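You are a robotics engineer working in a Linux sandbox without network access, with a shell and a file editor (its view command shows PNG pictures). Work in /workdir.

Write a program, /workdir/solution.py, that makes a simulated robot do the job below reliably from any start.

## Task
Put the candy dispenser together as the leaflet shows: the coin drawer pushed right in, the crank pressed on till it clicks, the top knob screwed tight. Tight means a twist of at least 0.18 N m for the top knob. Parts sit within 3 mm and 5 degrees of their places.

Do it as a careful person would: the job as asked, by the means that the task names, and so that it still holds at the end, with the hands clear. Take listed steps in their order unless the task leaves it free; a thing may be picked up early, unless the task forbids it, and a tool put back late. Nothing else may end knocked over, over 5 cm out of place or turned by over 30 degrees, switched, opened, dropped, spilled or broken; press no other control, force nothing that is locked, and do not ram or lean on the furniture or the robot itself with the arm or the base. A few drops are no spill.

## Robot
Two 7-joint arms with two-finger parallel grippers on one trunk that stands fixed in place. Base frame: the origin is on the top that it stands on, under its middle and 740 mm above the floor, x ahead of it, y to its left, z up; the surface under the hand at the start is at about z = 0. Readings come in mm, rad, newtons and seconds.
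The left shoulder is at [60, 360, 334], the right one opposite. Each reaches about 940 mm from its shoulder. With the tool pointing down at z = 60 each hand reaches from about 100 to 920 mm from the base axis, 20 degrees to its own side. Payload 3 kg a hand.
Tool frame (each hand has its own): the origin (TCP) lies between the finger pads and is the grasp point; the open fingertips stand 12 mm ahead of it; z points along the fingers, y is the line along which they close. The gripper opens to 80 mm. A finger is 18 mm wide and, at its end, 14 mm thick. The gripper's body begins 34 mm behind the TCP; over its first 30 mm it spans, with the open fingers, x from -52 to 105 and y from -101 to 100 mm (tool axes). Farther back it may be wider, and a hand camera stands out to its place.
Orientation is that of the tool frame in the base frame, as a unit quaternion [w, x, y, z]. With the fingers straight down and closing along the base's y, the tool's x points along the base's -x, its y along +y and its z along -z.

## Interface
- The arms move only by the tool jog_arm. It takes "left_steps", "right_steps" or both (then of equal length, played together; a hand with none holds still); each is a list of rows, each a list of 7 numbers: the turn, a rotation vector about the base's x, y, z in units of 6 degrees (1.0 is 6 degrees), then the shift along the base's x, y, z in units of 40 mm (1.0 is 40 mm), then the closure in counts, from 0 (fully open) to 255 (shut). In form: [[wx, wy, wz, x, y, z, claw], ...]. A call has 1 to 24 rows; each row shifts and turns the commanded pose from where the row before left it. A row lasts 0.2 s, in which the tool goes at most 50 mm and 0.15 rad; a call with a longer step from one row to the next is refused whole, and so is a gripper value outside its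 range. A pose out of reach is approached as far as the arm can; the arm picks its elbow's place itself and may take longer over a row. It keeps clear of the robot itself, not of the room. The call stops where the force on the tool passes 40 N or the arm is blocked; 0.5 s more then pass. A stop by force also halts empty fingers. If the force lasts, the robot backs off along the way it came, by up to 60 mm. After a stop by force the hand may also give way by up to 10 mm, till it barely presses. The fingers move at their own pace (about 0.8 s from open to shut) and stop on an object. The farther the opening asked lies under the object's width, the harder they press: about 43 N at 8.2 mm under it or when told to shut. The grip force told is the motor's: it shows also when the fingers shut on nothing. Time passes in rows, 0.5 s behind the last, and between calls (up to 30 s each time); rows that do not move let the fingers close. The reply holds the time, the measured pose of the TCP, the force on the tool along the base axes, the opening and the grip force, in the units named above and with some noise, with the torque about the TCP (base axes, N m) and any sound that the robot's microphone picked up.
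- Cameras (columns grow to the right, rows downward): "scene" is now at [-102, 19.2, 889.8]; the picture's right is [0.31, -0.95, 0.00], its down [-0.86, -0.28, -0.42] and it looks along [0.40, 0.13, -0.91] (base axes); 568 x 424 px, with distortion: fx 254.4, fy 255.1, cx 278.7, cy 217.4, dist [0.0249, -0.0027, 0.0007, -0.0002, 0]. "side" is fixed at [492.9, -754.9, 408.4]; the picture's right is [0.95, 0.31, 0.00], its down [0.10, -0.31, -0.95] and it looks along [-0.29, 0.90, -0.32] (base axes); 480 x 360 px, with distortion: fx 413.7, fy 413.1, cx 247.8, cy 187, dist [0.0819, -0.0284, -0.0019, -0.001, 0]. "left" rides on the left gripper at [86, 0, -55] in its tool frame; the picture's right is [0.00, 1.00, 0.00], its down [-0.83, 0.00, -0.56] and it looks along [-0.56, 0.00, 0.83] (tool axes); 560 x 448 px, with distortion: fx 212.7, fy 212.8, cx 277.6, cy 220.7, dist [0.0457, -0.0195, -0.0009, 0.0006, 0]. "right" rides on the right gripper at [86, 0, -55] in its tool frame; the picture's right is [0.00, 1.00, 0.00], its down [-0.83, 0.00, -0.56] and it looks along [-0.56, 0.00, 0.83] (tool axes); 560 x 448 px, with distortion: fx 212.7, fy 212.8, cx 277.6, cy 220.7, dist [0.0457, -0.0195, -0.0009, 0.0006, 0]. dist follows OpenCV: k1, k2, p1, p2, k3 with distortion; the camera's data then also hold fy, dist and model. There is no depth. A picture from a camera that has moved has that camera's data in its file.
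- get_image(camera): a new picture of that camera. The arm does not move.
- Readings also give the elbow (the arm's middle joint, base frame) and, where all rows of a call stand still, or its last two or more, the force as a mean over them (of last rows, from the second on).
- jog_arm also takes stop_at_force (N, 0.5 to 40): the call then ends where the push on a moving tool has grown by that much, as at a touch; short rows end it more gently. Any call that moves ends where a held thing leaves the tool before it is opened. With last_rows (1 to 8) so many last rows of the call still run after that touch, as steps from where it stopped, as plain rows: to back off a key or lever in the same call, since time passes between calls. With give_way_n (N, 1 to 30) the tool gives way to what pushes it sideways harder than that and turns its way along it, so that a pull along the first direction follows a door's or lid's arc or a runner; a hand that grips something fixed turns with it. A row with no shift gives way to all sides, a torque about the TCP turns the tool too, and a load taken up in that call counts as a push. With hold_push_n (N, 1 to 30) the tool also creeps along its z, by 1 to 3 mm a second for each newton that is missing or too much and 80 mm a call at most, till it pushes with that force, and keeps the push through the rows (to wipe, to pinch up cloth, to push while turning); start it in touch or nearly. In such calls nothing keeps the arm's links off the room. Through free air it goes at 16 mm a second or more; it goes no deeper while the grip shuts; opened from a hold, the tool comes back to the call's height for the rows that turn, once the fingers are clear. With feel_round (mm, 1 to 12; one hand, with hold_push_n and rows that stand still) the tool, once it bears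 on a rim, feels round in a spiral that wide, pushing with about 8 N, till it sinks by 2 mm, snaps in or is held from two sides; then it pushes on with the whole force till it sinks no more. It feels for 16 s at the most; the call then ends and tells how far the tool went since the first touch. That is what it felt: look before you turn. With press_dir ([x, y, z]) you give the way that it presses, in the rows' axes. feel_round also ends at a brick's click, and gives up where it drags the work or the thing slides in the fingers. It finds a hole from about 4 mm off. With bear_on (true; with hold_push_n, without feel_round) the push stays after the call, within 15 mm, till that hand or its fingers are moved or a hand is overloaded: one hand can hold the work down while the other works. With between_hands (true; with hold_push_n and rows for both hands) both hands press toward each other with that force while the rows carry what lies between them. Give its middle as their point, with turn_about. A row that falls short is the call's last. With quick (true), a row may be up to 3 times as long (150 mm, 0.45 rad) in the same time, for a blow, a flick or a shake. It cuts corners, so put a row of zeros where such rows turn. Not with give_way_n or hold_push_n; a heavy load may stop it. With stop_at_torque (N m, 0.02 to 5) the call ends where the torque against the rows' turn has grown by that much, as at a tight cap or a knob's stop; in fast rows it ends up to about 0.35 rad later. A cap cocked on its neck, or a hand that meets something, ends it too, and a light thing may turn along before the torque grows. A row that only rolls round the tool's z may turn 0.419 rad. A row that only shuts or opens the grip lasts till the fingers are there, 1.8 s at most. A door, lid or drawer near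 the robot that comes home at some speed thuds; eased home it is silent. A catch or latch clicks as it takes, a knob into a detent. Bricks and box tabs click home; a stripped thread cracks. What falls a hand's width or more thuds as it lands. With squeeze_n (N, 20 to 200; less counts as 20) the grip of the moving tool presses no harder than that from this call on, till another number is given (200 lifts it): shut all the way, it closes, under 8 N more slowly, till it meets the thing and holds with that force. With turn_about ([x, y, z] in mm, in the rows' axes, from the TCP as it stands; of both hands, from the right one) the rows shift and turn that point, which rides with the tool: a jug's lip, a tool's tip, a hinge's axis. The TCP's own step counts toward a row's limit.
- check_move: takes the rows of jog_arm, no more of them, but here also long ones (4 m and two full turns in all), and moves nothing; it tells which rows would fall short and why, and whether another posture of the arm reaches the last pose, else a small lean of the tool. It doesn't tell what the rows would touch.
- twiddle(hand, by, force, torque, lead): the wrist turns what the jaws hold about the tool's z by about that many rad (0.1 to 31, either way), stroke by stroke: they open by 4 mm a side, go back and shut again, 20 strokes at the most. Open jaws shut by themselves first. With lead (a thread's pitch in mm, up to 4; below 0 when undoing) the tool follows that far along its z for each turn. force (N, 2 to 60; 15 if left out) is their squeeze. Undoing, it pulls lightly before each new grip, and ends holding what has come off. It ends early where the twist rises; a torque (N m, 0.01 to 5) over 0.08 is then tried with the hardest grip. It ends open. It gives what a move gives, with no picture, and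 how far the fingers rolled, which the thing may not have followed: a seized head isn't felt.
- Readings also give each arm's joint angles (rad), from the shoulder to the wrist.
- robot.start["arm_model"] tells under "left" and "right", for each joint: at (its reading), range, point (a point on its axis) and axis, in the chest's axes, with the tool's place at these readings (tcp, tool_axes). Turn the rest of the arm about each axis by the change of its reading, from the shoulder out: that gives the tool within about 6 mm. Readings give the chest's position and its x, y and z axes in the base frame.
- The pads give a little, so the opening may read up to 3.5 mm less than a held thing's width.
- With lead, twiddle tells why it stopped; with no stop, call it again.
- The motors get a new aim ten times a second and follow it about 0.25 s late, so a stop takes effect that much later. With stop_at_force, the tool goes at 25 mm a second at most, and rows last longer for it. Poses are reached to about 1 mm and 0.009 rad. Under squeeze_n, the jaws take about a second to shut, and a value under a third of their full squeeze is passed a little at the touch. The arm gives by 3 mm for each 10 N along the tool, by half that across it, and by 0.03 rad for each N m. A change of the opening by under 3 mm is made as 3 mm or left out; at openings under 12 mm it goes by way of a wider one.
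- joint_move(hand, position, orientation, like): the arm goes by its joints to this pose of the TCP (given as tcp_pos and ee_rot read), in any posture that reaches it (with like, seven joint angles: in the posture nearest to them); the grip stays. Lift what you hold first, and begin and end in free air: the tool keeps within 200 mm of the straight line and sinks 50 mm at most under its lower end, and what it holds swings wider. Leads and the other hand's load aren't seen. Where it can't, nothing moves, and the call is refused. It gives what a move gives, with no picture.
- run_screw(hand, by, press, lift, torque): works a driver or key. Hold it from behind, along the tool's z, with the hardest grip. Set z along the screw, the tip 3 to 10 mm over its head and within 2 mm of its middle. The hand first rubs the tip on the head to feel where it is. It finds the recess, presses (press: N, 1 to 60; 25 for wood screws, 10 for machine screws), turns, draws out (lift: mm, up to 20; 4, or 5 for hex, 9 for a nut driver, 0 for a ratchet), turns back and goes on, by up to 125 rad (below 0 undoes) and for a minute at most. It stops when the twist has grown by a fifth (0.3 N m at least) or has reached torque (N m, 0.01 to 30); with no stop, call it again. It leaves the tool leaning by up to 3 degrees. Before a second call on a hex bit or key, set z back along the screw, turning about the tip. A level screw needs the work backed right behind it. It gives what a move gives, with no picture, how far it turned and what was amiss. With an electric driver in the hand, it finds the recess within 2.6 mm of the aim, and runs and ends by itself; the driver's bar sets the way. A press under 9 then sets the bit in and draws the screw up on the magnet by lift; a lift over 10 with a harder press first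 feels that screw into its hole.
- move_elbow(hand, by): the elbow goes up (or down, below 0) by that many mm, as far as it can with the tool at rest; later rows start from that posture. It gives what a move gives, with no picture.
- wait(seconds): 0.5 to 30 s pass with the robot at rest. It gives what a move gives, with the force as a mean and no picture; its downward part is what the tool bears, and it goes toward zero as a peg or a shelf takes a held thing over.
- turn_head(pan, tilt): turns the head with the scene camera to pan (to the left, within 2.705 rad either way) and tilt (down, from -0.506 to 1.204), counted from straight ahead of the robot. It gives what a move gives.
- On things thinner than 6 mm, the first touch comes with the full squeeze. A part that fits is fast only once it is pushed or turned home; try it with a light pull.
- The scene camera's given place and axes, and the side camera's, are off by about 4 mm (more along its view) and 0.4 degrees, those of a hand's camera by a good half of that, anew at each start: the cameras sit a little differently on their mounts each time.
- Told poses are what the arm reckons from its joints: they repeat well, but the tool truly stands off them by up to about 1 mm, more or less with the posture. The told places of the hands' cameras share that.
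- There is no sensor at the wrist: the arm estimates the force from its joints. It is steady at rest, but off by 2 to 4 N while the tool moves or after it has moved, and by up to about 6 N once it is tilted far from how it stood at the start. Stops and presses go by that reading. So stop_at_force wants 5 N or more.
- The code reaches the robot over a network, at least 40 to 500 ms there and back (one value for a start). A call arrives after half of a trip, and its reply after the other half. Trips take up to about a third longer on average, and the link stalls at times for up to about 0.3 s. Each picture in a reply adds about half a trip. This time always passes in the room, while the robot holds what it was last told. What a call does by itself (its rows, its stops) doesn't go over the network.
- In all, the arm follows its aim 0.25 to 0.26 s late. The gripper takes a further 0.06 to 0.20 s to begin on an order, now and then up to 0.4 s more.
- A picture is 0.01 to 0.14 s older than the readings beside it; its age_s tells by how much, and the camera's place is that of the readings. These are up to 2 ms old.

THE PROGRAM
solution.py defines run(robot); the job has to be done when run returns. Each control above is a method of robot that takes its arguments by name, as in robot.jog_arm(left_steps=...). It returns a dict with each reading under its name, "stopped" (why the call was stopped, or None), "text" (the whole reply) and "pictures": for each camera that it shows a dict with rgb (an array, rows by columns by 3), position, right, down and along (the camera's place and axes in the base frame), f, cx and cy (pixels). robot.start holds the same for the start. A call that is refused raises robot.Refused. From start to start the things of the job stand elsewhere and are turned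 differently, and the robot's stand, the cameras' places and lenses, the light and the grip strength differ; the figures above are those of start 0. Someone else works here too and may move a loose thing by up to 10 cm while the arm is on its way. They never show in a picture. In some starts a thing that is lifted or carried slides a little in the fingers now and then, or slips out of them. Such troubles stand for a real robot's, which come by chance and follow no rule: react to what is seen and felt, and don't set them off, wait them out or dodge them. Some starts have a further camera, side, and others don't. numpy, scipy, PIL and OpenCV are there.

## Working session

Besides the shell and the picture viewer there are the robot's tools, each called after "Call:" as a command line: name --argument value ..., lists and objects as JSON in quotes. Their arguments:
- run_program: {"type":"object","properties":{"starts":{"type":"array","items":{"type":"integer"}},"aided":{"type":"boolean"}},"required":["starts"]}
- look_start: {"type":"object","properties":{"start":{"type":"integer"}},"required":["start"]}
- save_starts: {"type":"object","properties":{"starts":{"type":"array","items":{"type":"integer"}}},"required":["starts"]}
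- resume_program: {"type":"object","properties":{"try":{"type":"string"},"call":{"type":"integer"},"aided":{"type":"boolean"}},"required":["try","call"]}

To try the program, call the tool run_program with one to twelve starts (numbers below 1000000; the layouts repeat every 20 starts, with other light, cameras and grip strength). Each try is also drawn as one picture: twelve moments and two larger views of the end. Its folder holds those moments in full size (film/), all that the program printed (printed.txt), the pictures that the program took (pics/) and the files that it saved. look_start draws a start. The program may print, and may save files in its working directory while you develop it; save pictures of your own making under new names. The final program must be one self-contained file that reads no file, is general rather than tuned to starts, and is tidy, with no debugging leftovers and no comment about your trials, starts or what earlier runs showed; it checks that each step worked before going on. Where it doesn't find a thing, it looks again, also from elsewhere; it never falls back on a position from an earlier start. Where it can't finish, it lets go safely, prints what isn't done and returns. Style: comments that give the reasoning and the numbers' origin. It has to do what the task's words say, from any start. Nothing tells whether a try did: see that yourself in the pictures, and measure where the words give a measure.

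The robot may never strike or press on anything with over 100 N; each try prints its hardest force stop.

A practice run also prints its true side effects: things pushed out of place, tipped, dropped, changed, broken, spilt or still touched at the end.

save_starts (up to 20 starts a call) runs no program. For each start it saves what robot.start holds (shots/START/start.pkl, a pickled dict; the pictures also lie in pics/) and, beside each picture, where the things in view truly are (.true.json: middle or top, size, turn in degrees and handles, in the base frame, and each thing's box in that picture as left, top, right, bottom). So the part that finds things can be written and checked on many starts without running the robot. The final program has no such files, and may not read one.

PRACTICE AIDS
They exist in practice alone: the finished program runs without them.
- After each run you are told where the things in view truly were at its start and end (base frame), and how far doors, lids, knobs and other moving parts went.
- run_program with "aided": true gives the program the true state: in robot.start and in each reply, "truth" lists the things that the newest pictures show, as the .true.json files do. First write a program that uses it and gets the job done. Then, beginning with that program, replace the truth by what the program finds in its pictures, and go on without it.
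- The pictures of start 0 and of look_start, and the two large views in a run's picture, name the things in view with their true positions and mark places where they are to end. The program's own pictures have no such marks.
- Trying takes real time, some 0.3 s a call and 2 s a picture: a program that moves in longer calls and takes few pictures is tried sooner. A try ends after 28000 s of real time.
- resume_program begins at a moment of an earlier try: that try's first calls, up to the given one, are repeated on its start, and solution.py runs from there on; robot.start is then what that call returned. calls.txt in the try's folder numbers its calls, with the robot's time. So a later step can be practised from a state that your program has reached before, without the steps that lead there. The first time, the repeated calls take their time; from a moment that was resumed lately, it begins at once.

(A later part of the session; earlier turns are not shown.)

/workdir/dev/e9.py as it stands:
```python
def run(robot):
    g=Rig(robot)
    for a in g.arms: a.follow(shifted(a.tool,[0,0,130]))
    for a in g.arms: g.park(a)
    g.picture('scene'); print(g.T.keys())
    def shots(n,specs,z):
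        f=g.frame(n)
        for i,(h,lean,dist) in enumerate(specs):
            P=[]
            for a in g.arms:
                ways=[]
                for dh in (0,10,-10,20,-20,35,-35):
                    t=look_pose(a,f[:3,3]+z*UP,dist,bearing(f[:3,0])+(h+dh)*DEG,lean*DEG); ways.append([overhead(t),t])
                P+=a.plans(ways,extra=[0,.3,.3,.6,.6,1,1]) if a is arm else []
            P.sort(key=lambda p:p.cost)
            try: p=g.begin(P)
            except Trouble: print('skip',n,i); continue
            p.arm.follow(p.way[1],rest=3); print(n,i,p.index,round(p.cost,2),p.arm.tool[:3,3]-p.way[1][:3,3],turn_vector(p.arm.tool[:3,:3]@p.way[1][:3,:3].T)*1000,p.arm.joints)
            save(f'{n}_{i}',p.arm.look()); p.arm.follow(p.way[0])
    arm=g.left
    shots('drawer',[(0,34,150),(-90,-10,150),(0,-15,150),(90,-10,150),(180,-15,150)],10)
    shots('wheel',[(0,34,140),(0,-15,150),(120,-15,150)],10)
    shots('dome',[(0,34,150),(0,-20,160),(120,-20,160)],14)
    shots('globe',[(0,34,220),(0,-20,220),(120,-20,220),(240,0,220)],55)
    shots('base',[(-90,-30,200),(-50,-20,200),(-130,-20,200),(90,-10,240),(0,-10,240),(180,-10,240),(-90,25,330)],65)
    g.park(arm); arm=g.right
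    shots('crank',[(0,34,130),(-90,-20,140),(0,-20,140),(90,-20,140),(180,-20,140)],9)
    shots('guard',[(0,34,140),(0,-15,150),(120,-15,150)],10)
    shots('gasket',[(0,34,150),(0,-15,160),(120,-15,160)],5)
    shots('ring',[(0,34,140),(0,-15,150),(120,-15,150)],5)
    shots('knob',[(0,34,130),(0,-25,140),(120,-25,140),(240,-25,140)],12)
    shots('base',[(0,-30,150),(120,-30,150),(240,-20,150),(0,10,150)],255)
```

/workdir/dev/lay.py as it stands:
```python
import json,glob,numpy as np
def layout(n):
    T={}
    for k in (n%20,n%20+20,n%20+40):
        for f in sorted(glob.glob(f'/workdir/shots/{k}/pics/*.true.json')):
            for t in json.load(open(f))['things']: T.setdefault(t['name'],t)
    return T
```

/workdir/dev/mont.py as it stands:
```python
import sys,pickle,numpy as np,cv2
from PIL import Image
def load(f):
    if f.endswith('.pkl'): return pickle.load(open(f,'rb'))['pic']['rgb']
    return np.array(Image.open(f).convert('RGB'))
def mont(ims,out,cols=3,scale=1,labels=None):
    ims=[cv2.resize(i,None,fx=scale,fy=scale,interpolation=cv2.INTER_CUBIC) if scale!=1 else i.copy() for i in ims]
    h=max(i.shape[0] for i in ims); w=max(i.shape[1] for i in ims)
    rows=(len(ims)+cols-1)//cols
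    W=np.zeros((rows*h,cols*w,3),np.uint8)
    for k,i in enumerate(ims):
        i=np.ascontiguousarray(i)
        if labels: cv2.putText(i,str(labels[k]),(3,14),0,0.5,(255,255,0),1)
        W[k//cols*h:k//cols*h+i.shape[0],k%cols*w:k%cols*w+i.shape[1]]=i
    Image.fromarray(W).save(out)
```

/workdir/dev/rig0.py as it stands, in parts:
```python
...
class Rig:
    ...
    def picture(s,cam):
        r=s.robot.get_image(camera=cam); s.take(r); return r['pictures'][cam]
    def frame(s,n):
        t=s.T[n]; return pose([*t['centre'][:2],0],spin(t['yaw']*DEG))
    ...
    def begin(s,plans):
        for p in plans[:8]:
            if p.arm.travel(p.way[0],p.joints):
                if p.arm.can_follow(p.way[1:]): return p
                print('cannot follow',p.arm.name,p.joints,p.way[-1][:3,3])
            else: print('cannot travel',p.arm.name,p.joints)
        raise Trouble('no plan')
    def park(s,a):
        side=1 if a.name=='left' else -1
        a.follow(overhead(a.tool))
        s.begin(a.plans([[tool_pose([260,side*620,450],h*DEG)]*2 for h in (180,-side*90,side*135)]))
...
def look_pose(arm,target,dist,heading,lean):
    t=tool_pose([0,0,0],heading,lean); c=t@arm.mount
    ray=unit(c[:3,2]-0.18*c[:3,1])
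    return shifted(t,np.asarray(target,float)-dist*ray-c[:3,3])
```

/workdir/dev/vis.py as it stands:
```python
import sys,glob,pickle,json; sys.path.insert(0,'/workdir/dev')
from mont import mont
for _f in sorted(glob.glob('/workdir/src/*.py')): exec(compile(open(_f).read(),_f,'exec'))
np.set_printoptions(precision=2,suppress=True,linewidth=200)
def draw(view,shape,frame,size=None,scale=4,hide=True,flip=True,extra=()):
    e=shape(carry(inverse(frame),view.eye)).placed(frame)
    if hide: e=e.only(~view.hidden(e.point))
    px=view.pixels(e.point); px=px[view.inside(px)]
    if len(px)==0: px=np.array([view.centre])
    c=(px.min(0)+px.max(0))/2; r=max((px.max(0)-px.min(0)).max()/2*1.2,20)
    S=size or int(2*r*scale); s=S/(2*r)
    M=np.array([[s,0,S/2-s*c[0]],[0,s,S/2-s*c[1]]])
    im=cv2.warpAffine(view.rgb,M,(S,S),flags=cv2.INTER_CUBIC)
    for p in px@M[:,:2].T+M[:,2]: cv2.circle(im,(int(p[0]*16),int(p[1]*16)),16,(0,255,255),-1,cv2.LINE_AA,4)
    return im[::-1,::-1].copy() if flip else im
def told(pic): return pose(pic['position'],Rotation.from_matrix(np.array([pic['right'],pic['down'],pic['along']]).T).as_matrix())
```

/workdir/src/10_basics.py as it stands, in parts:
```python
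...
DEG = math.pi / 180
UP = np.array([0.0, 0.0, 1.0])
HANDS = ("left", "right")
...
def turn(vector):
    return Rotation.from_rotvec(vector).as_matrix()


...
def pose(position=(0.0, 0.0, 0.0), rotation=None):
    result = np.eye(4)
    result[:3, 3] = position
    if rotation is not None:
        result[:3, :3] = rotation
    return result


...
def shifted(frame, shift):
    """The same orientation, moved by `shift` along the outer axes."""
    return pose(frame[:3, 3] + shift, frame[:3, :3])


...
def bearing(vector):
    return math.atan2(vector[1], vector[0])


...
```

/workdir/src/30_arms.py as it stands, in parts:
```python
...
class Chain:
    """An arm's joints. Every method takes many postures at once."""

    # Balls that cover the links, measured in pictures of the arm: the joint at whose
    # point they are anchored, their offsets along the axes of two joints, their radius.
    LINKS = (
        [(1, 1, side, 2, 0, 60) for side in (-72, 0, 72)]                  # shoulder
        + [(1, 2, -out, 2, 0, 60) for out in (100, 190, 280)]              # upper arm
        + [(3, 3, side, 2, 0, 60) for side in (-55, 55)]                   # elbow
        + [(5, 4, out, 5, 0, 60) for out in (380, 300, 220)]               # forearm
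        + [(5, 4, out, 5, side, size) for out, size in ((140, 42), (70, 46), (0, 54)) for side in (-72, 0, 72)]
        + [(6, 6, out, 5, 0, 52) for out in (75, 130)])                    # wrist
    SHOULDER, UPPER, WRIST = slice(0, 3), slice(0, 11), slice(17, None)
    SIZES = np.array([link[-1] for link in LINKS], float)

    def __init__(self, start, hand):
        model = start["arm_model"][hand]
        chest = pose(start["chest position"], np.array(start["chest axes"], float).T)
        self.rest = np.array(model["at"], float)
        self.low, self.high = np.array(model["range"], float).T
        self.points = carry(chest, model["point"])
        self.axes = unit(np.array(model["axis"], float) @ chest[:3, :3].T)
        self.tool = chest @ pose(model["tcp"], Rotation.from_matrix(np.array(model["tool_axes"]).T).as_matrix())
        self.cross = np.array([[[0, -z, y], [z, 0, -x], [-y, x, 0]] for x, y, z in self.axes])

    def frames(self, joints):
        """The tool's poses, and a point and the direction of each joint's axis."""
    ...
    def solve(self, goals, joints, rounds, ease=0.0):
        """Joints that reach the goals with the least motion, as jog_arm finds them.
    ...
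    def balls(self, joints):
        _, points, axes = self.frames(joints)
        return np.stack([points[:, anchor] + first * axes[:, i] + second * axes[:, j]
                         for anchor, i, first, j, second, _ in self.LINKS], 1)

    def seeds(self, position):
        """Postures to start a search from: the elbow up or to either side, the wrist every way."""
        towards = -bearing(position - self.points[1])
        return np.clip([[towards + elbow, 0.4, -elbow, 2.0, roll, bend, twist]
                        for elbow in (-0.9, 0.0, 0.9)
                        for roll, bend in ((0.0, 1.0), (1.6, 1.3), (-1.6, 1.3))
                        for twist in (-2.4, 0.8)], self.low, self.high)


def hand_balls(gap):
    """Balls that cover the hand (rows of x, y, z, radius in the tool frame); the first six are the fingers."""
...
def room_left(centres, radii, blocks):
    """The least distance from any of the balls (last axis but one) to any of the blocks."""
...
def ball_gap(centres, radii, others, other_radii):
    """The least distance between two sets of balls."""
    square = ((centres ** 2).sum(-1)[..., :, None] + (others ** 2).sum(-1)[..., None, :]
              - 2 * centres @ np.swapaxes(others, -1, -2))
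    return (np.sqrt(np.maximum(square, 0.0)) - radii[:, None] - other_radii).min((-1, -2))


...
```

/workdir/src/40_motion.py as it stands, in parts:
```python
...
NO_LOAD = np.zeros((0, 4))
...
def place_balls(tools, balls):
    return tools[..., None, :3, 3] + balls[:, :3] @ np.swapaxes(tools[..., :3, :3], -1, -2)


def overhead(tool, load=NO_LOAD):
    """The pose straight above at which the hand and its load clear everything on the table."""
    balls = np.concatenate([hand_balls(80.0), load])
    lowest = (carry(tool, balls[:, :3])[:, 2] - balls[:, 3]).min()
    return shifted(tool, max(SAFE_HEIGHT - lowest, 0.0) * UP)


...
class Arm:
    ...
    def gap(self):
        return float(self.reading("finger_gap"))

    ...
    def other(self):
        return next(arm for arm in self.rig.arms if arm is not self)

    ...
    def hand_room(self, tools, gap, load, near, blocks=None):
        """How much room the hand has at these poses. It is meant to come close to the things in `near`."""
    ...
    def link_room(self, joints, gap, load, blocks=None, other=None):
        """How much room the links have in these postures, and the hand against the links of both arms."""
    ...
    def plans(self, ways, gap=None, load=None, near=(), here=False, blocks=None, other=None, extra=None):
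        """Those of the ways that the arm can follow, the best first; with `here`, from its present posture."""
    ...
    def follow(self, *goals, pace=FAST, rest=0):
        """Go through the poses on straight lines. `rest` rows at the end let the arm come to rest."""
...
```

```bash
cd /workdir && cat > dev/fake.py <<'E'
from lay import layout
class Fake:
    class Refused(Exception): pass
    def __init__(s,n):
        s.start=pickle.load(open(f'/workdir/shots/{n}/start.pkl','rb')); s.T=layout(n); s.start['truth']=list(s.T.values())
        s.ch={h:Chain(s.start,h) for h in HANDS}; s.q={h:np.array(s.start[h+'_joint angles']) for h in HANDS}; s.gap={h:80. for h in HANDS}; s.log=[]
    def rep(s):
        r=dict(stopped=None,text='',clock=0)
        for h in HANDS:
            t=s.ch[h].frames(s.q[h])[0][0]
            r[h+'_tcp_pos']=t[:3,3]; r[h+'_ee_rot']=np.roll(Rotation.from_matrix(t[:3,:3]).as_quat(),1); r[h+'_joint angles']=s.q[h]; r[h+'_finger_gap']=s.gap[h]; r[h+'_wrist_force']=[0,0,0]
        return r
    def jog_arm(s,**k):
        for h in HANDS:
            t=s.ch[h].frames(s.q[h])[0][0]
            for row in k.get(h+'_steps',[]):
                t=pose(t[:3,3]+40*np.array(row[3:6]),turn(np.array(row[:3])*6*DEG)@t[:3,:3]); s.gap[h]=80*(1-row[6]/255)
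                s.q[h]=s.ch[h].solve(t,s.q[h][None],3)[0][0]
        return s.rep()
    def joint_move(s,hand,position,orientation,like):
        s.q[hand]=s.ch[hand].solve(pose(position,Rotation.from_quat(np.roll(orientation,-1)).as_matrix()),np.array([like]),5)[0][0]; return s.rep()
    def check_move(s,**k): return dict(text='')
    def get_image(s,camera): return dict(pictures=s.start['pictures'],truth=s.start['truth'])
E
cat > /tmp/t.py <<'E'
exec(open('/workdir/dev/vis.py').read()); exec(open('/workdir/dev/rig0.py').read()); exec(open('/workdir/dev/fake.py').read())
g=Rig(Fake(18))
for a in g.arms: a.follow(shifted(a.tool,[0,0,130]))
for a in g.arms: g.park(a); print(a.joints,a.chain.frames(a.joints)[1][0,3])
a=g.right
for n in ('guard','ring'):
    f=g.frame(n)
    t=look_pose(a,f[:3,3]+10*UP,140,bearing(f[:3,0]),34*DEG); print(t,overhead(t))
    print(a.hand_room(np.array([t,overhead(t)]),80,NO_LOAD,()))
    q,e,fr=a.chain.solve(t,a.chain.seeds(t[:3,3]),24,0.15)
    print(np.c_[q,e,fr,a.link_room(q,80,NO_LOAD)])
E
python3 /tmp/t.py
```

```text
[-0.66 -0.75 -0.19  2.43 -0.13  1.45  0.79] [-73.46 276.15 620.08]
[-0.11 -0.9  -0.54  2.41 -0.41  1.56  1.11] [-147.97 -378.89  585.14]
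[[  -0.63   -0.66   -0.42  406.74]
 [  -0.54    0.75   -0.37 -231.32]
 [   0.56    0.     -0.83   52.48]
 [   0.      0.      0.      1.  ]] [[  -0.63   -0.66   -0.42  406.74]
 [  -0.54    0.75   -0.37 -231.32]
 [   0.56    0.     -0.83  331.66]
 [   0.      0.      0.      1.  ]]
[-10.   161.68]
[[  -0.54    0.61    0.91    2.36   -0.7     1.16    0.25    0.      0.44 -117.91]
 [  -0.52    0.6     0.89    2.36   -0.69    1.15    0.24    0.      0.44 -120.79]
 [  -1.49   -0.9     2.02    2.36    0.7     1.16   -0.82    0.      0.49 -138.17]
 [  -0.38    0.52    0.76    2.37   -0.59    1.09    0.16    0.      0.45 -134.34]
 [  -0.52    0.6     0.89    2.36   -0.69    1.15    0.24    0.      0.44 -120.61]
 [  -0.62    0.69    0.99    2.35   -0.78    1.21    0.3     0.      0.45 -104.12]
 [   0.35    0.37    0.07    2.4    -0.23    0.96   -0.11    0.      0.52 -155.25]
 [  -0.      0.4     0.4     2.39   -0.38    1.      0.01    0.      0.5  -150.59]
 [   0.16    0.38    0.24    2.4    -0.31    0.98   -0.05    0.      0.51 -153.47]
 [   0.26    0.37    0.15    2.4    -0.27    0.97   -0.08    0.      0.52 -154.55]
 [   0.09    0.39    0.31    2.39   -0.34    0.99   -0.02    0.      0.51 -152.37]
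 [  -0.08    0.41    0.47    2.39   -0.42    1.01    0.03    0.      0.49 -148.73]
 [   1.2     0.49   -0.72    2.4     0.2     0.96   -0.44    0.      0.45 -160.25]
 [   0.79    0.39   -0.35    2.41   -0.04    0.94   -0.26    0.      0.5  -156.31]
 [   1.08    0.45   -0.61    2.4     0.12    0.95   -0.38    0.      0.46 -168.23]
 [   1.12    0.46   -0.65    2.4     0.15    0.95   -0.4     0.      0.46 -165.7 ]
 [   0.98    0.42   -0.52    2.41    0.06    0.94   -0.33    0.      0.48 -163.63]
 [   0.82    0.39   -0.38    2.41   -0.02    0.94   -0.27    0.      0.49 -157.34]]
[[  0.09  -0.99   0.06 232.45]
 [ -0.82  -0.1   -0.56 -53.31]
 [  0.56   0.    -0.83  52.48]
 [  0.     0.     0.     1.  ]] [[  0.09  -0.99   0.06 232.45]
 [ -0.82  -0.1   -0.56 -53.31]
 [  0.56   0.    -0.83 331.66]
 [  0.     0.     0.     1.  ]]
[-36.41 104.88]
[[  -0.57   -1.07    1.94    2.44    0.84    1.15   -1.1     0.      0.52  -63.95]
 [  -1.42   -0.97    2.62    1.69    2.86   -0.58    2.08    1.21    0.35 -179.24]
 [  -0.54   -1.16    1.91    2.43    0.91    1.22   -1.15    0.      0.53  -53.81]
 [  -1.41   -0.98    2.61    1.69    2.86   -0.58    2.08    1.23    0.35 -175.75]
 [  -0.72   -0.78    2.05    2.48    0.55    0.97   -0.89    0.      0.47 -108.79]
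 [   0.35    0.46    0.77    2.46   -0.7     1.05    0.05    0.      0.44 -142.58]
 [  -0.9    -0.59    2.18    2.5     0.3     0.88   -0.7     0.      0.43 -138.9 ]
 [   1.7     0.96   -0.5     1.72    2.86   -0.58    2.08    1.18    0.35 -190.69]
 [   0.79    0.86    0.59    1.87    2.51   -0.58   -3.03    0.83    0.34 -154.64]
 [  -1.42   -0.98    2.62    1.69    2.86   -0.58    2.08    1.22    0.35 -177.32]
 [  -0.02    0.76    1.11    2.42   -0.98    1.3     0.25    0.      0.45  -86.22]
 [   0.28    0.49    0.83    2.45   -0.74    1.08    0.08    0.      0.43 -137.53]
 [   0.92    0.33    0.23    2.49   -0.45    0.92   -0.14    0.      0.52 -159.92]
 [  -0.     -1.73    1.88    2.75    1.71    1.35    2.08    2.84    0.46  -50.14]
 [   0.77    0.86    0.62    1.87    2.49   -0.58   -3.02    0.85    0.33 -148.63]
 [  -0.92   -0.57    2.2     2.5     0.27    0.87   -0.68    0.      0.42 -141.29]
 [   1.14    0.32    0.02    2.49   -0.37    0.9    -0.2     0.      0.51 -161.94]
 [   1.17    0.32   -0.01    2.49   -0.35    0.89   -0.21    0.      0.51 -162.09]]
```

```bash
cd /workdir && cat > /tmp/t.py <<'E'
exec(open('/workdir/dev/vis.py').read()); exec(open('/workdir/dev/rig0.py').read()); exec(open('/workdir/dev/fake.py').read())
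g=Rig(Fake(18))
for a in g.arms: a.follow(shifted(a.tool,[0,0,130]))
for a in g.arms: g.park(a)
def comp(self,joints,gap=80,load=NO_LOAD):
        links, sizes = self.chain.balls(joints), Chain.SIZES
        hand = np.concatenate([hand_balls(gap), load])
        centres = place_balls(self.chain.frames(joints)[0], hand)
        moving, wrist = slice(Chain.SHOULDER.stop, None), Chain.WRIST
        blocks = self.rig.blocks(); other = self.other.balls()
        return np.array([
            room_left(links[:, moving], sizes[moving] + 12.0, blocks),
            room_left(links[:, 6:], sizes[6:] + 5.0, self.rig.fixed),
            (links[..., 2] - sizes).min(1) - 15.0,
            ball_gap(centres, hand[:, 3], links[:, Chain.UPPER], sizes[Chain.UPPER]) - 8.0,
            ball_gap(links[:, wrist], sizes[wrist], links[:, Chain.SHOULDER], sizes[Chain.SHOULDER]) - 5.0,
            ball_gap(np.concatenate([links, centres], 1), np.concatenate([sizes, hand[:, 3]]), *other) - 15.0]).T
a=g.right
for n in ('crank','guard','ring'):
  for hd in range(0,360,45):
    f=g.frame(n)
    t=look_pose(a,f[:3,3]+10*UP,140,hd*DEG,0*DEG)
    q,e,fr=a.chain.solve(t,a.chain.seeds(t[:3,3]),24,0.15)
    k=np.argmax(a.link_room(q,80,NO_LOAD)-1000*e)
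    print(n,hd,t[:3,3].round(),a.hand_room(np.array([t,overhead(t)]),80,NO_LOAD,()).round(),q[k],e[k].round(2),comp(a,q)[k].round(),len(a.plans([[overhead(t),t]])))
E
python3 /tmp/t.py
```

```text
crank 0 [ 363. -423.   80.] [ 40. 193.] [-1.54 -0.69  1.7   2.87  1.37  0.7   2.03] 0.0 [-33.  83. -79. -63.  17. 256.] 0
crank 45 [ 370. -444.   80.] [ 53. 169.] [ 1.11 -0.72 -1.72  2.83 -1.37  0.72 -3.29] 0.0 [-84.  94. -72. -58.  28. 408.] 0
crank 90 [ 389. -453.   80.] [ 20. 165.] [ 1.02  0.14 -1.15  2.87  0.55  0.25  0.91] 0.0 [ -71.  119. -156.  -49.   52.  422.] 0
crank 135 [ 410. -446.   80.] [ 23. 158.] [ 0.29  0.48 -0.68  2.31 -2.53 -0.53 -3.23] 0.0 [ -33.  231. -116.   78.  239.  452.] 0
crank 180 [ 419. -427.   80.] [ 41. 180.] [ 0.07  0.43 -0.33  2.26 -2.85 -0.49 -3.62] 0.0 [ -69.  237. -123.   74.  295.  453.] 0
crank 225 [ 412. -406.   80.] [ 22. 156.] [ 1.55 -0.35 -1.9   2.78 -0.97  0.41 -0.24] 0.0 [ -50.  125. -136.  -45.   58.  489.] 0
crank 270 [ 393. -397.   80.] [ 16. 161.] [ 1.42 -0.42 -1.8   2.82 -1.1   0.46 -0.91] 0.0 [ -40.  105. -128.  -49.   38.  473.] 0
crank 315 [ 372. -404.   80.] [ 53. 190.] [ 0.64  0.46 -0.97  2.52 -2.29 -0.51 -0.27] 0.0 [ -33.  186. -120.   26.  153.  444.] 0
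guard 0 [ 330. -269.   80.] [ 49. 170.] [-0.65 -0.13  1.19  3.03  0.65  0.2  -3.25] 0.0 [ -69.   59. -160.  -20.   22.  361.] 0
guard 45 [ 337. -290.   80.] [ 49. 170.] [-0.98 -0.7   1.66  2.93  1.41  0.7   1.69] 0.0 [-44.  36. -77. -78.  -3. 224.] 0
guard 90 [ 356. -299.   80.] [ 48. 139.] [ 1.51 -0.68 -1.69  2.89 -1.38  0.69 -3.61] 0.0 [-32.  76. -81. -43.  11. 400.] 0
guard 135 [ 377. -292.   80.] [ 49. 175.] [-0.63  0.53  1.05  2.51  2.19 -0.57 -1.13] 0.0 [ -52.  195. -108.   46.  149.  402.] 0
guard 180 [ 386. -273.   80.] [ 49. 169.] [-1.25 -0.48  1.79  2.81  1.16  0.51 -0.54] 0.0 [ -55.  108. -119.  -50.   41.  257.] 0
guard 225 [ 379. -252.   80.] [ 49. 176.] [-1.15 -0.59  1.77  2.8   1.26  0.61 -1.32] 0.0 [-77.  69. -98. -64.  42. 232.] 0
guard 270 [ 360. -243.   80.] [ 43. 163.] [-1.04 -0.57  1.74  2.84  1.27  0.59 -2.06] 0.0 [ -53.   65. -104.  -60.   28.  238.] 0
guard 315 [ 339. -250.   80.] [ 49. 144.] [-0.2   0.35  0.72  2.52  2.56 -0.42  1.82] 0.0 [ -53.  171. -135.   17.  176.  365.] 0
ring 0 [ 209. -114.   80.] [ 55. 139.] [-0.16 -1.08  1.7   2.92  1.58  1.07 -3.05] 0.0 [-25.  63. -17. -59.   1. 227.] 0
ring 45 [ 216. -135.   80.] [ 30. 159.] [-0.14 -0.24  1.43  3.02  1.01  0.28 -3.63] 0.0 [ -99.   43. -152.  -36.   -7.  268.] 0
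ring 90 [ 235. -144.   80.] [ 47. 152.] [-0.28 -1.    1.68  2.95  1.56  0.99  1.52] 0.0 [-39.  53. -17. -74.  -7. 248.] 0
ring 135 [ 256. -137.   80.] [ 20. 132.] [-0.42 -0.8   1.69  2.9   1.45  0.8   0.71] 0.0 [-27.  71. -53. -45.   7. 243.] 0
ring 180 [ 265. -118.   80.] [ 15. 128.] [-0.48 -0.8   1.72  2.84  1.42  0.8  -0.05] 0.0 [-38.  74. -52. -55.  26. 227.] 0
ring 225 [258. -97.  80.] [ 29. 154.] [-0.46 -0.83  1.73  2.8   1.42  0.83 -0.78] 0.0 [-40.  75. -43. -41.  37. 209.] 0
ring 270 [239. -88.  80.] [ 25. 125.] [-0.34 -1.05  1.72  2.81  1.52  1.03 -1.52] 0.0 [-37.  90. -17. -67.  35. 200.] 0
ring 315 [218. -95.  80.] [  8. 133.] [-0.23 -1.09  1.71  2.86  1.56  1.08 -2.27] 0.0 [-30.  69. -17. -29.  20. 208.] 0
```

```bash
cd /workdir && cat > /tmp/t.py <<'E'
exec(open('/workdir/dev/vis.py').read())
for n in (0,18,7):
  s=pickle.load(open(f'/workdir/shots/{n}/start.pkl','rb'))
  for h in HANDS:
    c=Chain(s,h); t,P,A=c.frames(np.array([[0,0,0,math.pi/2,0,math.pi/2,0]])); print(h,c.low,c.high); print(np.c_[P[0],A[0]]); print(t[0][:3])
E
python3 /tmp/t.py | head -50
```

```text
left [-2.86 -1.73 -2.86  0.1  -2.86 -0.58 -3.65] [2.86 1.73 2.86 3.04 2.86 3.12 2.08]
[[ 59.9  360.   334.1    0.     0.    -1.  ]
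 [ 59.9  360.   334.1    0.     1.     0.  ]
 [ 59.87 360.01 650.15   0.    -0.    -1.  ]
 [142.47 360.   650.17  -0.     1.     0.  ]
 [526.44 360.02 732.52  -1.    -0.     0.  ]
 [526.44 360.02 732.52  -0.     1.    -0.  ]
 [614.46 360.   625.57   0.     0.     1.  ]]
[[ -1.    -0.    -0.   614.51]
 [ -0.     1.    -0.   360.01]
 [  0.    -0.    -1.   525.57]]
right [-2.86 -1.73 -2.86  0.1  -2.86 -0.58 -3.65] [2.86 1.73 2.86 3.04 2.86 3.12 2.08]
[[  59.9  -360.    334.1     0.      0.      1.  ]
 [  59.9  -360.    334.1    -0.      1.      0.  ]
 [  59.9  -359.95  650.14    0.     -0.      1.  ]
 [ 142.37 -360.03  650.16   -0.      1.      0.  ]
 [ 526.34 -360.01  732.67    1.      0.      0.  ]
 [ 526.34 -360.01  732.67    0.      1.      0.  ]
 [ 614.38 -359.98  625.61    0.      0.     -1.  ]]
[[  -1.      0.      0.    614.43]
 [   0.      1.      0.   -359.97]
 [  -0.      0.     -1.    525.61]]
left [-2.86 -1.73 -2.86  0.1  -2.86 -0.58 -3.65] [2.86 1.73 2.86 3.04 2.86 3.12 2.08]
[[ 60.   360.   334.     0.     0.    -1.  ]
 [ 60.   360.   334.    -0.     1.     0.  ]
 [ 60.05 360.   650.05  -0.    -0.    -1.  ]
 [142.53 360.04 650.03  -0.     1.     0.  ]
 [526.56 359.99 732.48  -1.    -0.     0.  ]
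 [526.56 359.99 732.48   0.     1.    -0.  ]
 [614.51 360.06 625.48   0.    -0.     1.  ]]
[[ -1.     0.    -0.   614.5 ]
 [  0.     1.     0.   360.07]
 [  0.     0.    -1.   525.48]]
right [-2.86 -1.73 -2.86  0.1  -2.86 -0.58 -3.65] [2.86 1.73 2.86 3.04 2.86 3.12 2.08]
[[  60.   -360.    334.      0.      0.      1.  ]
 [  60.   -360.    334.      0.      1.      0.  ]
 [  59.96 -360.02  650.      0.      0.      1.  ]
 [ 142.49 -360.03  650.03    0.      1.     -0.  ]
 [ 526.48 -360.03  732.52    1.     -0.     -0.  ]
 [ 526.48 -360.03  732.52    0.      1.      0.  ]
 [ 614.53 -360.09  625.47   -0.      0.     -1.  ]]
[[  -1.      0.     -0.    614.47]
 [   0.      1.      0.   -360.07]
 [   0.      0.     -1.    525.47]]
left [-2.86 -1.73 -2.86  0.1  -2.86 -0.58 -3.65] [2.86 1.73 2.86 3.04 2.86 3.12 2.08]
[[ 60.   360.   334.     0.     0.    -1.  ]
 [ 60.   360.   334.    -0.     1.     0.  ]
 [ 59.96 360.03 650.07   0.    -0.    -1.  ]
 [142.49 360.06 650.07  -0.     1.     0.  ]
 [526.51 360.08 732.59  -1.    -0.    -0.  ]
```

```bash
cd /workdir && python3 - <<'E'
s=open('src/30_arms.py').read()
s=s.replace('''        + [(1, 2, -out, 2, 0, 60) for out in (100, 190, 280)]              # upper arm''','''        + [(1, 2, out, 2, 0, 60) for out in (100, 190, 280)]               # upper arm''')
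s=s.replace('''        + [(5, 4, out, 5, 0, 60) for out in (380, 300, 220)]               # forearm
        + [(5, 4, out, 5, side, size) for out, size in ((140, 42), (70, 46), (0, 54)) for side in (-72, 0, 72)]
        + [(6, 6, out, 5, 0, 52) for out in (75, 130)])                    # wrist''','''        + [(5, 4, -back, 5, 0, 60) for back in (380, 300, 220)]            # forearm
        + [(5, 4, -back, 5, side, size) for back, size in ((140, 42), (70, 46), (0, 54)) for side in (-72, 0, 72)]
        + [(6, 6, -back, 5, 0, 52) for back in (75, 120)])                 # wrist''')
s=s.replace('''        self.cross = np.array''','''        self.sense = np.sign(self.axes[0, 2])   # the two arms count their rolling joints in opposite senses
        self.cross = np.array''')
s=s.replace('''        _, points, axes = self.frames(joints)
        return''','''        _, points, axes = self.frames(joints)
        axes[:, ::2] *= self.sense
        return''')
s=s.replace("towards = -bearing(","towards = self.sense * bearing(")
open('src/30_arms.py','w').write(s)
E
cat > /tmp/t.py <<'E'
exec(open('/workdir/dev/vis.py').read()); exec(open('/workdir/dev/rig0.py').read()); exec(open('/workdir/dev/fake.py').read()); exec(open('/workdir/dev/e9.py').read())
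def save(*a): pass
import time; t=time.time(); run(Fake(18)); print(time.time()-t)
E
python3 /tmp/t.py
```

```text
dict_keys(['base', 'wheel', 'guard', 'gasket', 'globe', 'ring', 'dome', 'drawer', 'crank', 'knob', 'leaflet'])
drawer 0 1 1.67 [ 0.  0. -0.] [ 0. -0.  0.] [-2.21 -0.44  1.86  2.84  0.6   0.93 -0.47]
skip drawer 1
skip drawer 2
skip drawer 3
skip drawer 4
skip wheel 0
skip wheel 1
skip wheel 2
dome 0 3 0.67 [-0. -0.  0.] [ 0. -0. -0.] [-2.3  -0.76  2.06  2.38  0.49  1.04 -0.82]
dome 1 4 2.05 [-0.  0.  0.] [0. 0. 0.] [-1.73 -0.18  1.18  2.87  1.13  0.57 -2.41]
dome 2 5 1.96 [0. 0. 0.] [0. 0. 0.] [-1.7  -1.03  1.73  2.79  1.13  0.84  1.17]
globe 0 0 0.17 [ 0.  0. -0.] [-0. -0.  0.] [-1.59 -0.44  1.81  2.33  0.26  1.31 -0.48]
skip globe 1
globe 2 0 0.91 [-0.  0. -0.] [0. 0. 0.] [-0.66 -0.76  1.23  2.81  0.52  0.9   1.66]
globe 3 0 1.8 [-0. -0. -0.] [-0.  0.  0.] [ 0.96 -0.77 -0.99  2.9  -0.82  0.92 -1.84]
base 0 0 0.34 [-0. -0.  0.] [ 0.  0. -0.] [ 1.37 -0.06 -0.74  2.62  0.89  0.6  -2.04]
skip base 1
skip base 2
skip base 3
skip base 4
skip base 5
base 6 0 0.11 [-0.  0.  0.] [-0. -0.  0.] [ 1.51  0.05 -0.45  2.06 -0.31  1.35 -0.73]
crank 0 1 2.95 [0. 0. 0.] [ 0. -0. -0.] [ 0.97  0.34 -0.77  2.73 -0.81  0.47 -0.51]
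crank 1 5 4.89 [ 0. -0.  0.] [0. 0. 0.] [-0.91  0.12  0.86  2.76  1.92  0.06 -2.34]
crank 2 0 1.14 [ 0.  0. -0.] [-0. -0.  0.] [-1.15  0.05  0.94  2.83  0.87  0.41 -2.37]
crank 3 6 1.4 [ 0. -0.  0.] [-0. -0. -0.] [-1.09  0.12  0.82  2.73  0.18  0.63 -2.71]
crank 4 4 1.56 [ 0. -0. -0.] [-0. -0.  0.] [-1.6  -0.7   1.81  2.77  0.78  0.63  1.61]
guard 0 3 2.58 [0. 0. 0.] [-0.  0.  0.] [-0.28  0.47  0.76  2.44 -0.72  1.06  0.03]
guard 1 5 3.63 [-0. -0.  0.] [ 0.  0. -0.] [-0.66 -0.11  1.1   2.93  1.27  0.31 -2.12]
guard 2 0 1.18 [0. 0. 0.] [ 0. -0.  0.] [-0.6  -0.05  0.89  2.85  0.36  0.57 -2.85]
skip gasket 0
gasket 1 3 0.77 [-0.  0.  0.] [-0.  0. -0.] [ 0.58  0.34  0.63  2.4   0.03  0.61 -2.17]
gasket 2 0 0.31 [-0.  0.  0.] [ 0. -0.  0.] [ 0.22  0.67  1.11  2.27 -0.91  1.04 -3.1 ]
ring 0 5 3.54 [ 0.  0. -0.] [-0. -0.  0.] [ 1.02  0.25  0.26  2.66 -0.84  0.79 -0.24]
ring 1 5 3.72 [-0.  0. -0.] [-0. -0.  0.] [-0.06 -0.11  1.11  2.93  1.14  0.39 -2.33]
ring 2 6 2.56 [0. 0. 0.] [ 0. -0.  0.] [-0.02 -0.07  0.98  2.89  0.57  0.52 -2.73]
skip knob 0
skip knob 1
skip knob 2
skip knob 3
base 0 0 0.32 [-0. -0.  0.] [ 0.  0. -0.] [-0.19 -0.69  1.16  2.42  0.17  0.86  1.15]
base 1 0 0.24 [-0.  0.  0.] [ 0. -0. -0.] [-0.07 -0.44  0.73  2.46  0.95  1.   -1.66]
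base 2 0 0.15 [ 0. -0.  0.] [-0.  0.  0.] [ 0.06  0.05  0.81  1.97  0.02  1.49 -2.99]
base 3 0 0.31 [-0.  0.  0.] [0. 0. 0.] [-0.53 -0.29  1.21  2.16  0.45  1.23  0.79]
2.635488748550415
```

```bash
cd /workdir && python3 - <<'E'
s=open('dev/e9.py').read()
s=s.replace('''                for dh in (0,10,-10,20,-20,35,-35):''','''                DH=[0,15,-15,30,-30,50,-50,75,-75,110,-110,150,-150]
                for dh in DH:''').replace("P+=a.plans(ways,extra=[0,.3,.3,.6,.6,1,1]) if a is arm else []","P+=a.plans(ways,extra=np.abs(DH)/20+(0 if a is arm else 2),other=FAR)")
s=s.replace("            try: p=g.begin(P)\n","""            if P and P[0].arm is not g.active:
                if g.active: g.park(g.active)
                g.active=P[0].arm
            P=[p for p in P if p.arm is g.active]
            try: p=g.begin(P)
""").replace("    g.picture('scene')","    g.active=None; FAR=(np.array([[0,0,5000.]]),np.array([1.]))\n    g.picture('scene')").replace("g.park(arm); arm","arm").replace("print(n,i,p.index","print(n,i,p.arm.name,p.index")
open('dev/e9.py','w').write(s)
E
python3 /tmp/t.py | grep -c skip;  cat src/*.py dev/rig0.py dev/e9.py > solution.py
```

```text
9
```

Call:
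run_program --starts '[18]' --aided true

```text
start 18: the program crashed; ended at 298 s after 216 calls; force stops 0; side effects: none; picture: runs/014_start18/film.png
truly, at the start (base frame, mm): candy dispenser base middle [371.0, 12.0, 134.0], turned 161.0 degrees; dispensing wheel middle [180.0, 212.0, 11.0], turned 23.0 degrees; guard plate middle [358.0, -271.0, 9.0], turned -139.0 degrees; globe gasket middle [190.0, 91.0, 5.0], turned -9.0 degrees; dispenser globe middle [370.0, 320.0, 53.0], turned 154.0 degrees; top ring middle [237.0, -116.0, 6.0], turned -84.0 degrees; dispenser dome middle [342.0, 528.0, 14.0], turned 153.0 degrees; coin drawer middle [190.0, 444.0, 11.0], turned -159.0 degrees; dispenser crank middle [391.0, -425.0, 9.0], turned -104.0 degrees; top knob middle [103.0, -187.0, 13.0], turned -70.0 degrees; leaflet middle [583.0, -245.0, 133.0], turned -89.0 degrees
truly, at the end (base frame, mm): candy dispenser base middle [371.0, 12.0, 134.0], turned 161.0 degrees; dispensing wheel middle [180.0, 212.0, 11.0], turned 23.0 degrees; guard plate middle [358.0, -271.0, 9.0], turned -139.0 degrees; globe gasket middle [190.0, 91.0, 5.0], turned -9.0 degrees; dispenser globe middle [370.0, 320.0, 53.0], turned 154.0 degrees; top ring middle [237.0, -116.0, 6.0], turned -84.0 degrees; dispenser dome middle [342.0, 528.0, 14.0], turned 153.0 degrees; coin drawer middle [190.0, 444.0, 11.0], turned -159.0 degrees; dispenser crank middle [391.0, -425.0, 9.0], turned -104.0 degrees; top knob middle [103.0, -187.0, 13.0], turned -70.0 degrees
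0.88 -1.45]
cannot travel left [ 1.27 -0.09  0.13  2.25  0.54  0.83 -1.38]
cannot travel left [-0.28  0.58  1.78  2.27 -0.31  0.76 -0.79]
cannot travel left [ 1.92 -0.11 -0.51  2.26  0.45  0.8  -1.32]
skip knob 1
cannot follow left [ 0.63 -0.17  0.78  2.29  0.65  0.78 -1.28] [ 105.12 -184.19   87.63]
cannot follow left [-0.33  0.55  1.82  2.31 -0.35  0.68 -0.58] [ 105.12 -184.19   87.63]
cannot follow left [ 1.8  -0.13 -0.36  2.31  0.43  0.7  -1.13] [ 105.12 -184.19   87.63]
cannot travel left [ 0.38 -0.14  0.99  2.21  0.66  0.93 -1.54]
cannot travel left [ 1.25 -0.08  0.14  2.22  0.54  0.88 -1.46]
cannot travel left [-0.26  0.59  1.76  2.24 -0.28  0.8  -0.89]
cannot travel left [ 1.91 -0.09 -0.51  2.23  0.47  0.85 -1.42]
cannot follow left [-0.4   0.5   1.88  2.36 -0.44  0.6  -0.25] [ 104.32 -183.74   87.63]
skip knob 2
cannot follow left [-0.32  0.46  1.93  2.32 -0.96  0.81  1.13] [ 101.09 -184.04   87.63]
cannot follow left [-0.38  0.51  1.86  2.35 -0.4   0.62 -0.37] [ 104.6  -183.87   87.63]
knob 3 left 8 7.66 [-0.42  0.21 -0.03] [-4.71  3.89  3.09] [ 0.61  0.59  0.72  2.27 -1.69  0.24  1.32]
cannot travel left [-1.12 -0.75  0.15  2.43  0.1   1.45  0.55]
cannot travel left [-0.47 -0.79 -0.32  2.43 -0.22  1.48  0.9 ]
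cannot travel left [-1.73 -0.91  0.54  2.41  0.42  1.56  0.2 ]
cannot travel left [-0.83 -0.74 -0.06  2.43 -0.04  1.45 -0.87]
cannot travel left [-0.22 -0.86 -0.48  2.42 -0.35  1.53 -0.53]
cannot travel left [-1.51 -0.82  0.41  2.42  0.3   1.5  -1.24]
cannot travel left [-0.7  -0.75 -0.15  2.43 -0.1   1.45 -1.59]
cannot travel left [-0.09 -0.92 -0.55  2.41 -0.43  1.57 -1.23]
Traceback (most recent call last):
  File "solution.py", line 827, in run
    shots('base',[(0,-30,150),(120,-30,150),(240,-20,150),(0,10,150)],255)
    ~~~~~^^^^^^^^^^^^^^^^^^^^^^^^^^^^^^^^^^^^^^^^^^^^^^^^^^^^^^^^^^^^^^^^^
  File "solution.py", line 808, in shots
    if g.active: g.park(g.active)
                 ~~~~~~^^^^^^^^^^
  File "solution.py", line 784, in park
    s.begin(a.plans([[tool_pose([260,side*620,450],h*DEG)]*2 for h in (180,-side*90,side*135)]))
    ~~~~~~~^^^^^^^^^^^^^^^^^^^^^^^^^^^^^^^^^^^^^^^^^^^^^^^^^^^^^^^^^^^^^^^^^^^^^^^^^^^^^^^^^^^^^
  File "solution.py", line 780, in begin
    raise Trouble('no plan')
<run_path>.Trouble: no plan
```

```bash
cd /workdir && cut -c1-170 runs/014_start18/printed.txt | head -90; ls runs/014_start18
```

```text
dict_keys(['base', 'wheel', 'guard', 'gasket', 'globe', 'ring', 'dome', 'drawer', 'crank', 'knob', 'leaflet'])
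drawer 0 left 1 2.01 [-0.2  -0.03  0.19] [0.81 2.46 2.63] [-2.36 -0.3   1.91  2.85  0.45  0.86 -0.31]
skip drawer 1
skip drawer 2
skip drawer 3
skip drawer 4
cannot travel right [ 1.79 -0.16 -0.27  2.37 -0.81  0.69 -1.7 ]
cannot travel right [-0.66  0.62  1.92  2.51 -0.76  0.41 -3.05]
skip wheel 0
cannot travel right [ 0.22  0.54  1.29  1.78 -0.29  1.34 -1.95]
cannot travel right [ 0.8   0.24  0.55  1.78  0.09  1.31 -2.22]
cannot travel right [ 0.48  0.26  0.89  1.84  0.05  1.22 -1.94]
cannot travel right [ 1.36  0.21 -0.06  1.78  0.22  1.33 -2.31]
cannot travel right [ 1.13  0.17  0.18  1.84  0.22  1.24 -2.06]
cannot travel right [ 1.9   0.26 -0.66  1.77  0.36  1.36 -2.41]
cannot travel right [ 1.96  0.23 -0.72  1.83  0.4   1.29 -2.18]
cannot travel right [ 0.54  0.19  0.8   1.9   0.13  1.14 -1.74]
skip wheel 1
cannot travel right [ 1.88  0.11 -0.46  1.95 -0.24  1.09  1.65]
cannot travel right [ 2.16  0.19 -0.77  1.9  -0.14  1.17  1.84]
cannot travel right [ 1.29  0.06  0.13  2.03 -0.3   0.98  1.35]
cannot travel right [ 1.88  0.07 -0.47  2.03 -0.26  0.97  1.32]
cannot travel right [ 0.46  0.5   1.13  1.67 -0.46  1.54 -3.09]
cannot travel right [ 1.16  0.27  0.25  1.69 -0.12  1.45 -3.32]
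cannot travel right [ 0.48  0.11  0.97  2.02 -0.4   1.    1.42]
cannot travel right [ 0.49  0.45  1.04  1.67 -0.3   1.49 -2.74]
skip wheel 2
dome 0 left 1 0.95 [-0.71 -0.26  0.79] [-0.66 -1.37  2.09] [-1.09  0.45  0.75  2.39 -0.66  1.09 -0.  ]
dome 1 left 0 2.19 [-0.21 -0.44  0.75] [-3.47 -3.74 -2.7 ] [-1.24 -0.13  0.75  2.92  1.31  0.39 -2.21]
dome 2 left 3 2.63 [-0.12 -0.75 -0.35] [-5.63  1.49  1.12] [-1.7  -0.97  1.73  2.81  1.11  0.76  1.11]
globe 0 left 0 0.16 [-0.12  0.7  -0.04] [-3.62 -3.57  3.37] [-1.6  -0.41  1.83  2.34  0.23  1.29 -0.45]
cannot travel right [ 1.35  0.6  -0.07  1.24 -0.32  1.28  1.57]
cannot travel right [ 1.39  0.77 -0.15  0.94 -0.24  1.49  1.75]
cannot travel right [ 1.11  0.49  0.22  1.44 -0.48  1.14  1.41]
cannot travel right [ 1.62  0.51 -0.44  1.45 -0.13  1.08  1.23]
cannot travel right [ 0.87  0.7   0.67  1.21 -0.77  1.42  1.75]
globe 1 right 5 4.68 [-0.36  0.62 -0.1 ] [ 1.72 -0.03  0.89] [ 0.95  0.57  0.32  1.74 -0.66  0.71  1.25]
globe 2 left 0 0.96 [-0.52 -0.01 -0.15] [-1.88 -3.99  1.32] [-0.65 -0.75  1.22  2.81  0.5   0.89  1.67]
globe 3 left 0 1.8 [-0.07  0.1  -0.45] [ 4.99 -2.66  3.29] [ 0.92 -0.74 -0.94  2.91 -0.79  0.9  -1.86]
base 0 left 0 0.34 [ 0.78  0.34 -0.25] [-7.23 -1.22  4.42] [ 1.3  -0.06 -0.67  2.62  0.92  0.6  -2.05]
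skip base 1
skip base 2
skip base 3
skip base 4
skip base 5
base 6 left 0 0.11 [ 0.5   0.1  -0.28] [-0.16 -1.39 -3.27] [ 1.4   0.05 -0.34  2.06 -0.31  1.35 -0.73]
crank 0 right 1 3.35 [-0.46 -0.61  0.17] [ 2.26 -2.5  -6.33] [ 0.9   0.3  -0.72  2.75 -0.98  0.47 -0.44]
crank 1 right 5 5.15 [-0.76  0.34 -0.09] [ 1.94 -3.43 -0.32] [ 1.48  0.64 -1.48  2.85  1.76  0.82 -2.17]
crank 2 right 0 1.33 [-0.29 -0.99  0.21] [-3.82  1.59  1.27] [ 1.16 -0.72 -1.85  2.82 -0.97  0.46 -1.1 ]
crank 3 right 4 1.69 [-0.37  0.46 -0.59] [-1.96  5.07  2.52] [ 1.33 -0.76 -1.8   2.66 -0.84  0.9  -2.05]
crank 4 right 0 1.73 [ 0.49 -0.31  0.91] [ 1.05 -1.25  1.32] [-1.6  -0.52  1.81  2.86  0.56  0.36  1.46]
guard 0 right 3 2.68 [-0.87  0.06  0.42] [ 1.27 -1.83  0.99] [-0.24  0.43  0.76  2.49 -0.79  1.03 -0.03]
guard 1 left 0 2.63 [-0.17  0.11  0.93] [-2.42  1.86  1.17] [ 1.27  0.8  -0.12  1.5  -0.2   0.94  2.02]
guard 2 right 0 1.25 [-0.46  0.25 -0.45] [-1.08  0.67 -0.51] [ 0.25 -0.03  0.02  2.85  0.28  0.56 -2.79]
cannot follow right [ 0.72  0.13  0.9   1.96 -0.52  1.55 -0.69] [141.11 133.2   57.33]
gasket 0 right 8 4.12 [-0.47 -0.21 -0.23] [ 2.85 -1.6   0.87] [ 0.66  0.94  0.86  1.74 -0.77  1.48  0.19]
gasket 1 right 1 1.2 [ 0.09 -0.37 -0.21] [-2.41 -2.78 -1.43] [ 0.62  0.33  0.58  2.41  0.09  0.58 -2.13]
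gasket 2 right 0 0.32 [-0.68  0.11 -0.01] [-1.75  4.96  0.15] [ 0.18  0.73  1.16  2.27 -0.96  1.08 -3.07]
ring 0 right 3 2.64 [ 0.18 -0.01 -0.08] [-1.5  -0.34  1.89] [ 0.92  0.28  0.34  2.63 -0.81  0.83 -0.21]
cannot travel left [-0.19  0.5   1.61  1.97 -0.5   1.5  -3.  ]
ring 1 left 0 2.64 [-0.62 -0.39  0.23] [0.58 7.41 1.86] [ 0.47  0.55  0.76  2.15 -0.55  0.92 -2.99]
ring 2 right 4 3.08 [ 0.05 -0.22 -0.05] [ 3.69 -0.47 -0.24] [-0.89  0.61  1.46  2.85 -0.84  0.66 -1.84]
knob 0 right 8 5.01 [ 0.7  -0.78  0.37] [ 2.95 -0.73  2.28] [-0.71 -0.57  1.94  2.79  0.98  1.07 -0.37]
cannot travel left [ 0.4   0.06  0.98  2.05  0.42  1.15 -1.87]
cannot travel left [ 1.05  0.04  0.31  2.04  0.46  1.16 -1.9 ]
cannot travel left [-0.07  0.57  1.6   2.06 -0.15  1.08 -1.46]
cannot travel left [ 1.66  0.04 -0.31  2.04  0.49  1.17 -1.92]
cannot travel left [ 0.52 -0.14  0.86  2.24  0.65  0.88 -1.45]
cannot travel left [ 1.27 -0.09  0.13  2.25  0.54  0.83 -1.38]
cannot travel left [-0.28  0.58  1.78  2.27 -0.31  0.76 -0.79]
cannot travel left [ 1.92 -0.11 -0.51  2.26  0.45  0.8  -1.32]
skip knob 1
cannot follow left [ 0.63 -0.17  0.78  2.29  0.65  0.78 -1.28] [ 105.12 -184.19   87.63]
cannot follow left [-0.33  0.55  1.82  2.31 -0.35  0.68 -0.58] [ 105.12 -184.19   87.63]
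cannot follow left [ 1.8  -0.13 -0.36  2.31  0.43  0.7  -1.13] [ 105.12 -184.19   87.63]
cannot travel left [ 0.38 -0.14  0.99  2.21  0.66  0.93 -1.54]
cannot travel left [ 1.25 -0.08  0.14  2.22  0.54  0.88 -1.46]
cannot travel left [-0.26  0.59  1.76  2.24 -0.28  0.8  -0.89]
cannot travel left [ 1.91 -0.09 -0.51  2.23  0.47  0.85 -1.42]
cannot follow left [-0.4   0.5   1.88  2.36 -0.44  0.6  -0.25] [ 104.32 -183.74   87.63]
skip knob 2
cannot follow left [-0.32  0.46  1.93  2.32 -0.96  0.81  1.13] [ 101.09 -184.04   87.63]
cannot follow left [-0.38  0.51  1.86  2.35 -0.4   0.62 -0.37] [ 104.6  -183.87   87.63]
knob 3 left 8 7.66 [-0.42  0.21 -0.03] [-4.71  3.89  3.09] [ 0.61  0.59  0.72  2.27 -1.69  0.24  1.32]
cannot travel left [-1.12 -0.75  0.15  2.43  0.1   1.45  0.55]
cannot travel left [-0.47 -0.79 -0.32  2.43 -0.22  1.48  0.9 ]
cannot travel left [-1.73 -0.91  0.54  2.41  0.42  1.56  0.2 ]
cannot travel left [-0.83 -0.74 -0.06  2.43 -0.04  1.45 -0.87]
cannot travel left [-0.22 -0.86 -0.48  2.42 -0.35  1.53 -0.53]
cannot travel left [-1.51 -0.82  0.41  2.42  0.3   1.5  -1.24]
base_0.pkl
base_6.pkl
calls.txt
crank_0.pkl
crank_1.pkl
crank_2.pkl
crank_3.pkl
crank_4.pkl
dome_0.pkl
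dome_1.pkl
dome_2.pkl
drawer_0.pkl
film
film.png
gasket_0.pkl
gasket_1.pkl
gasket_2.pkl
globe_0.pkl
globe_1.pkl
globe_2.pkl
globe_3.pkl
guard_0.pkl
guard_1.pkl
guard_2.pkl
knob_0.pkl
knob_3.pkl
pics
printed.txt
ring_0.pkl
ring_1.pkl
ring_2.pkl
solution.py
```

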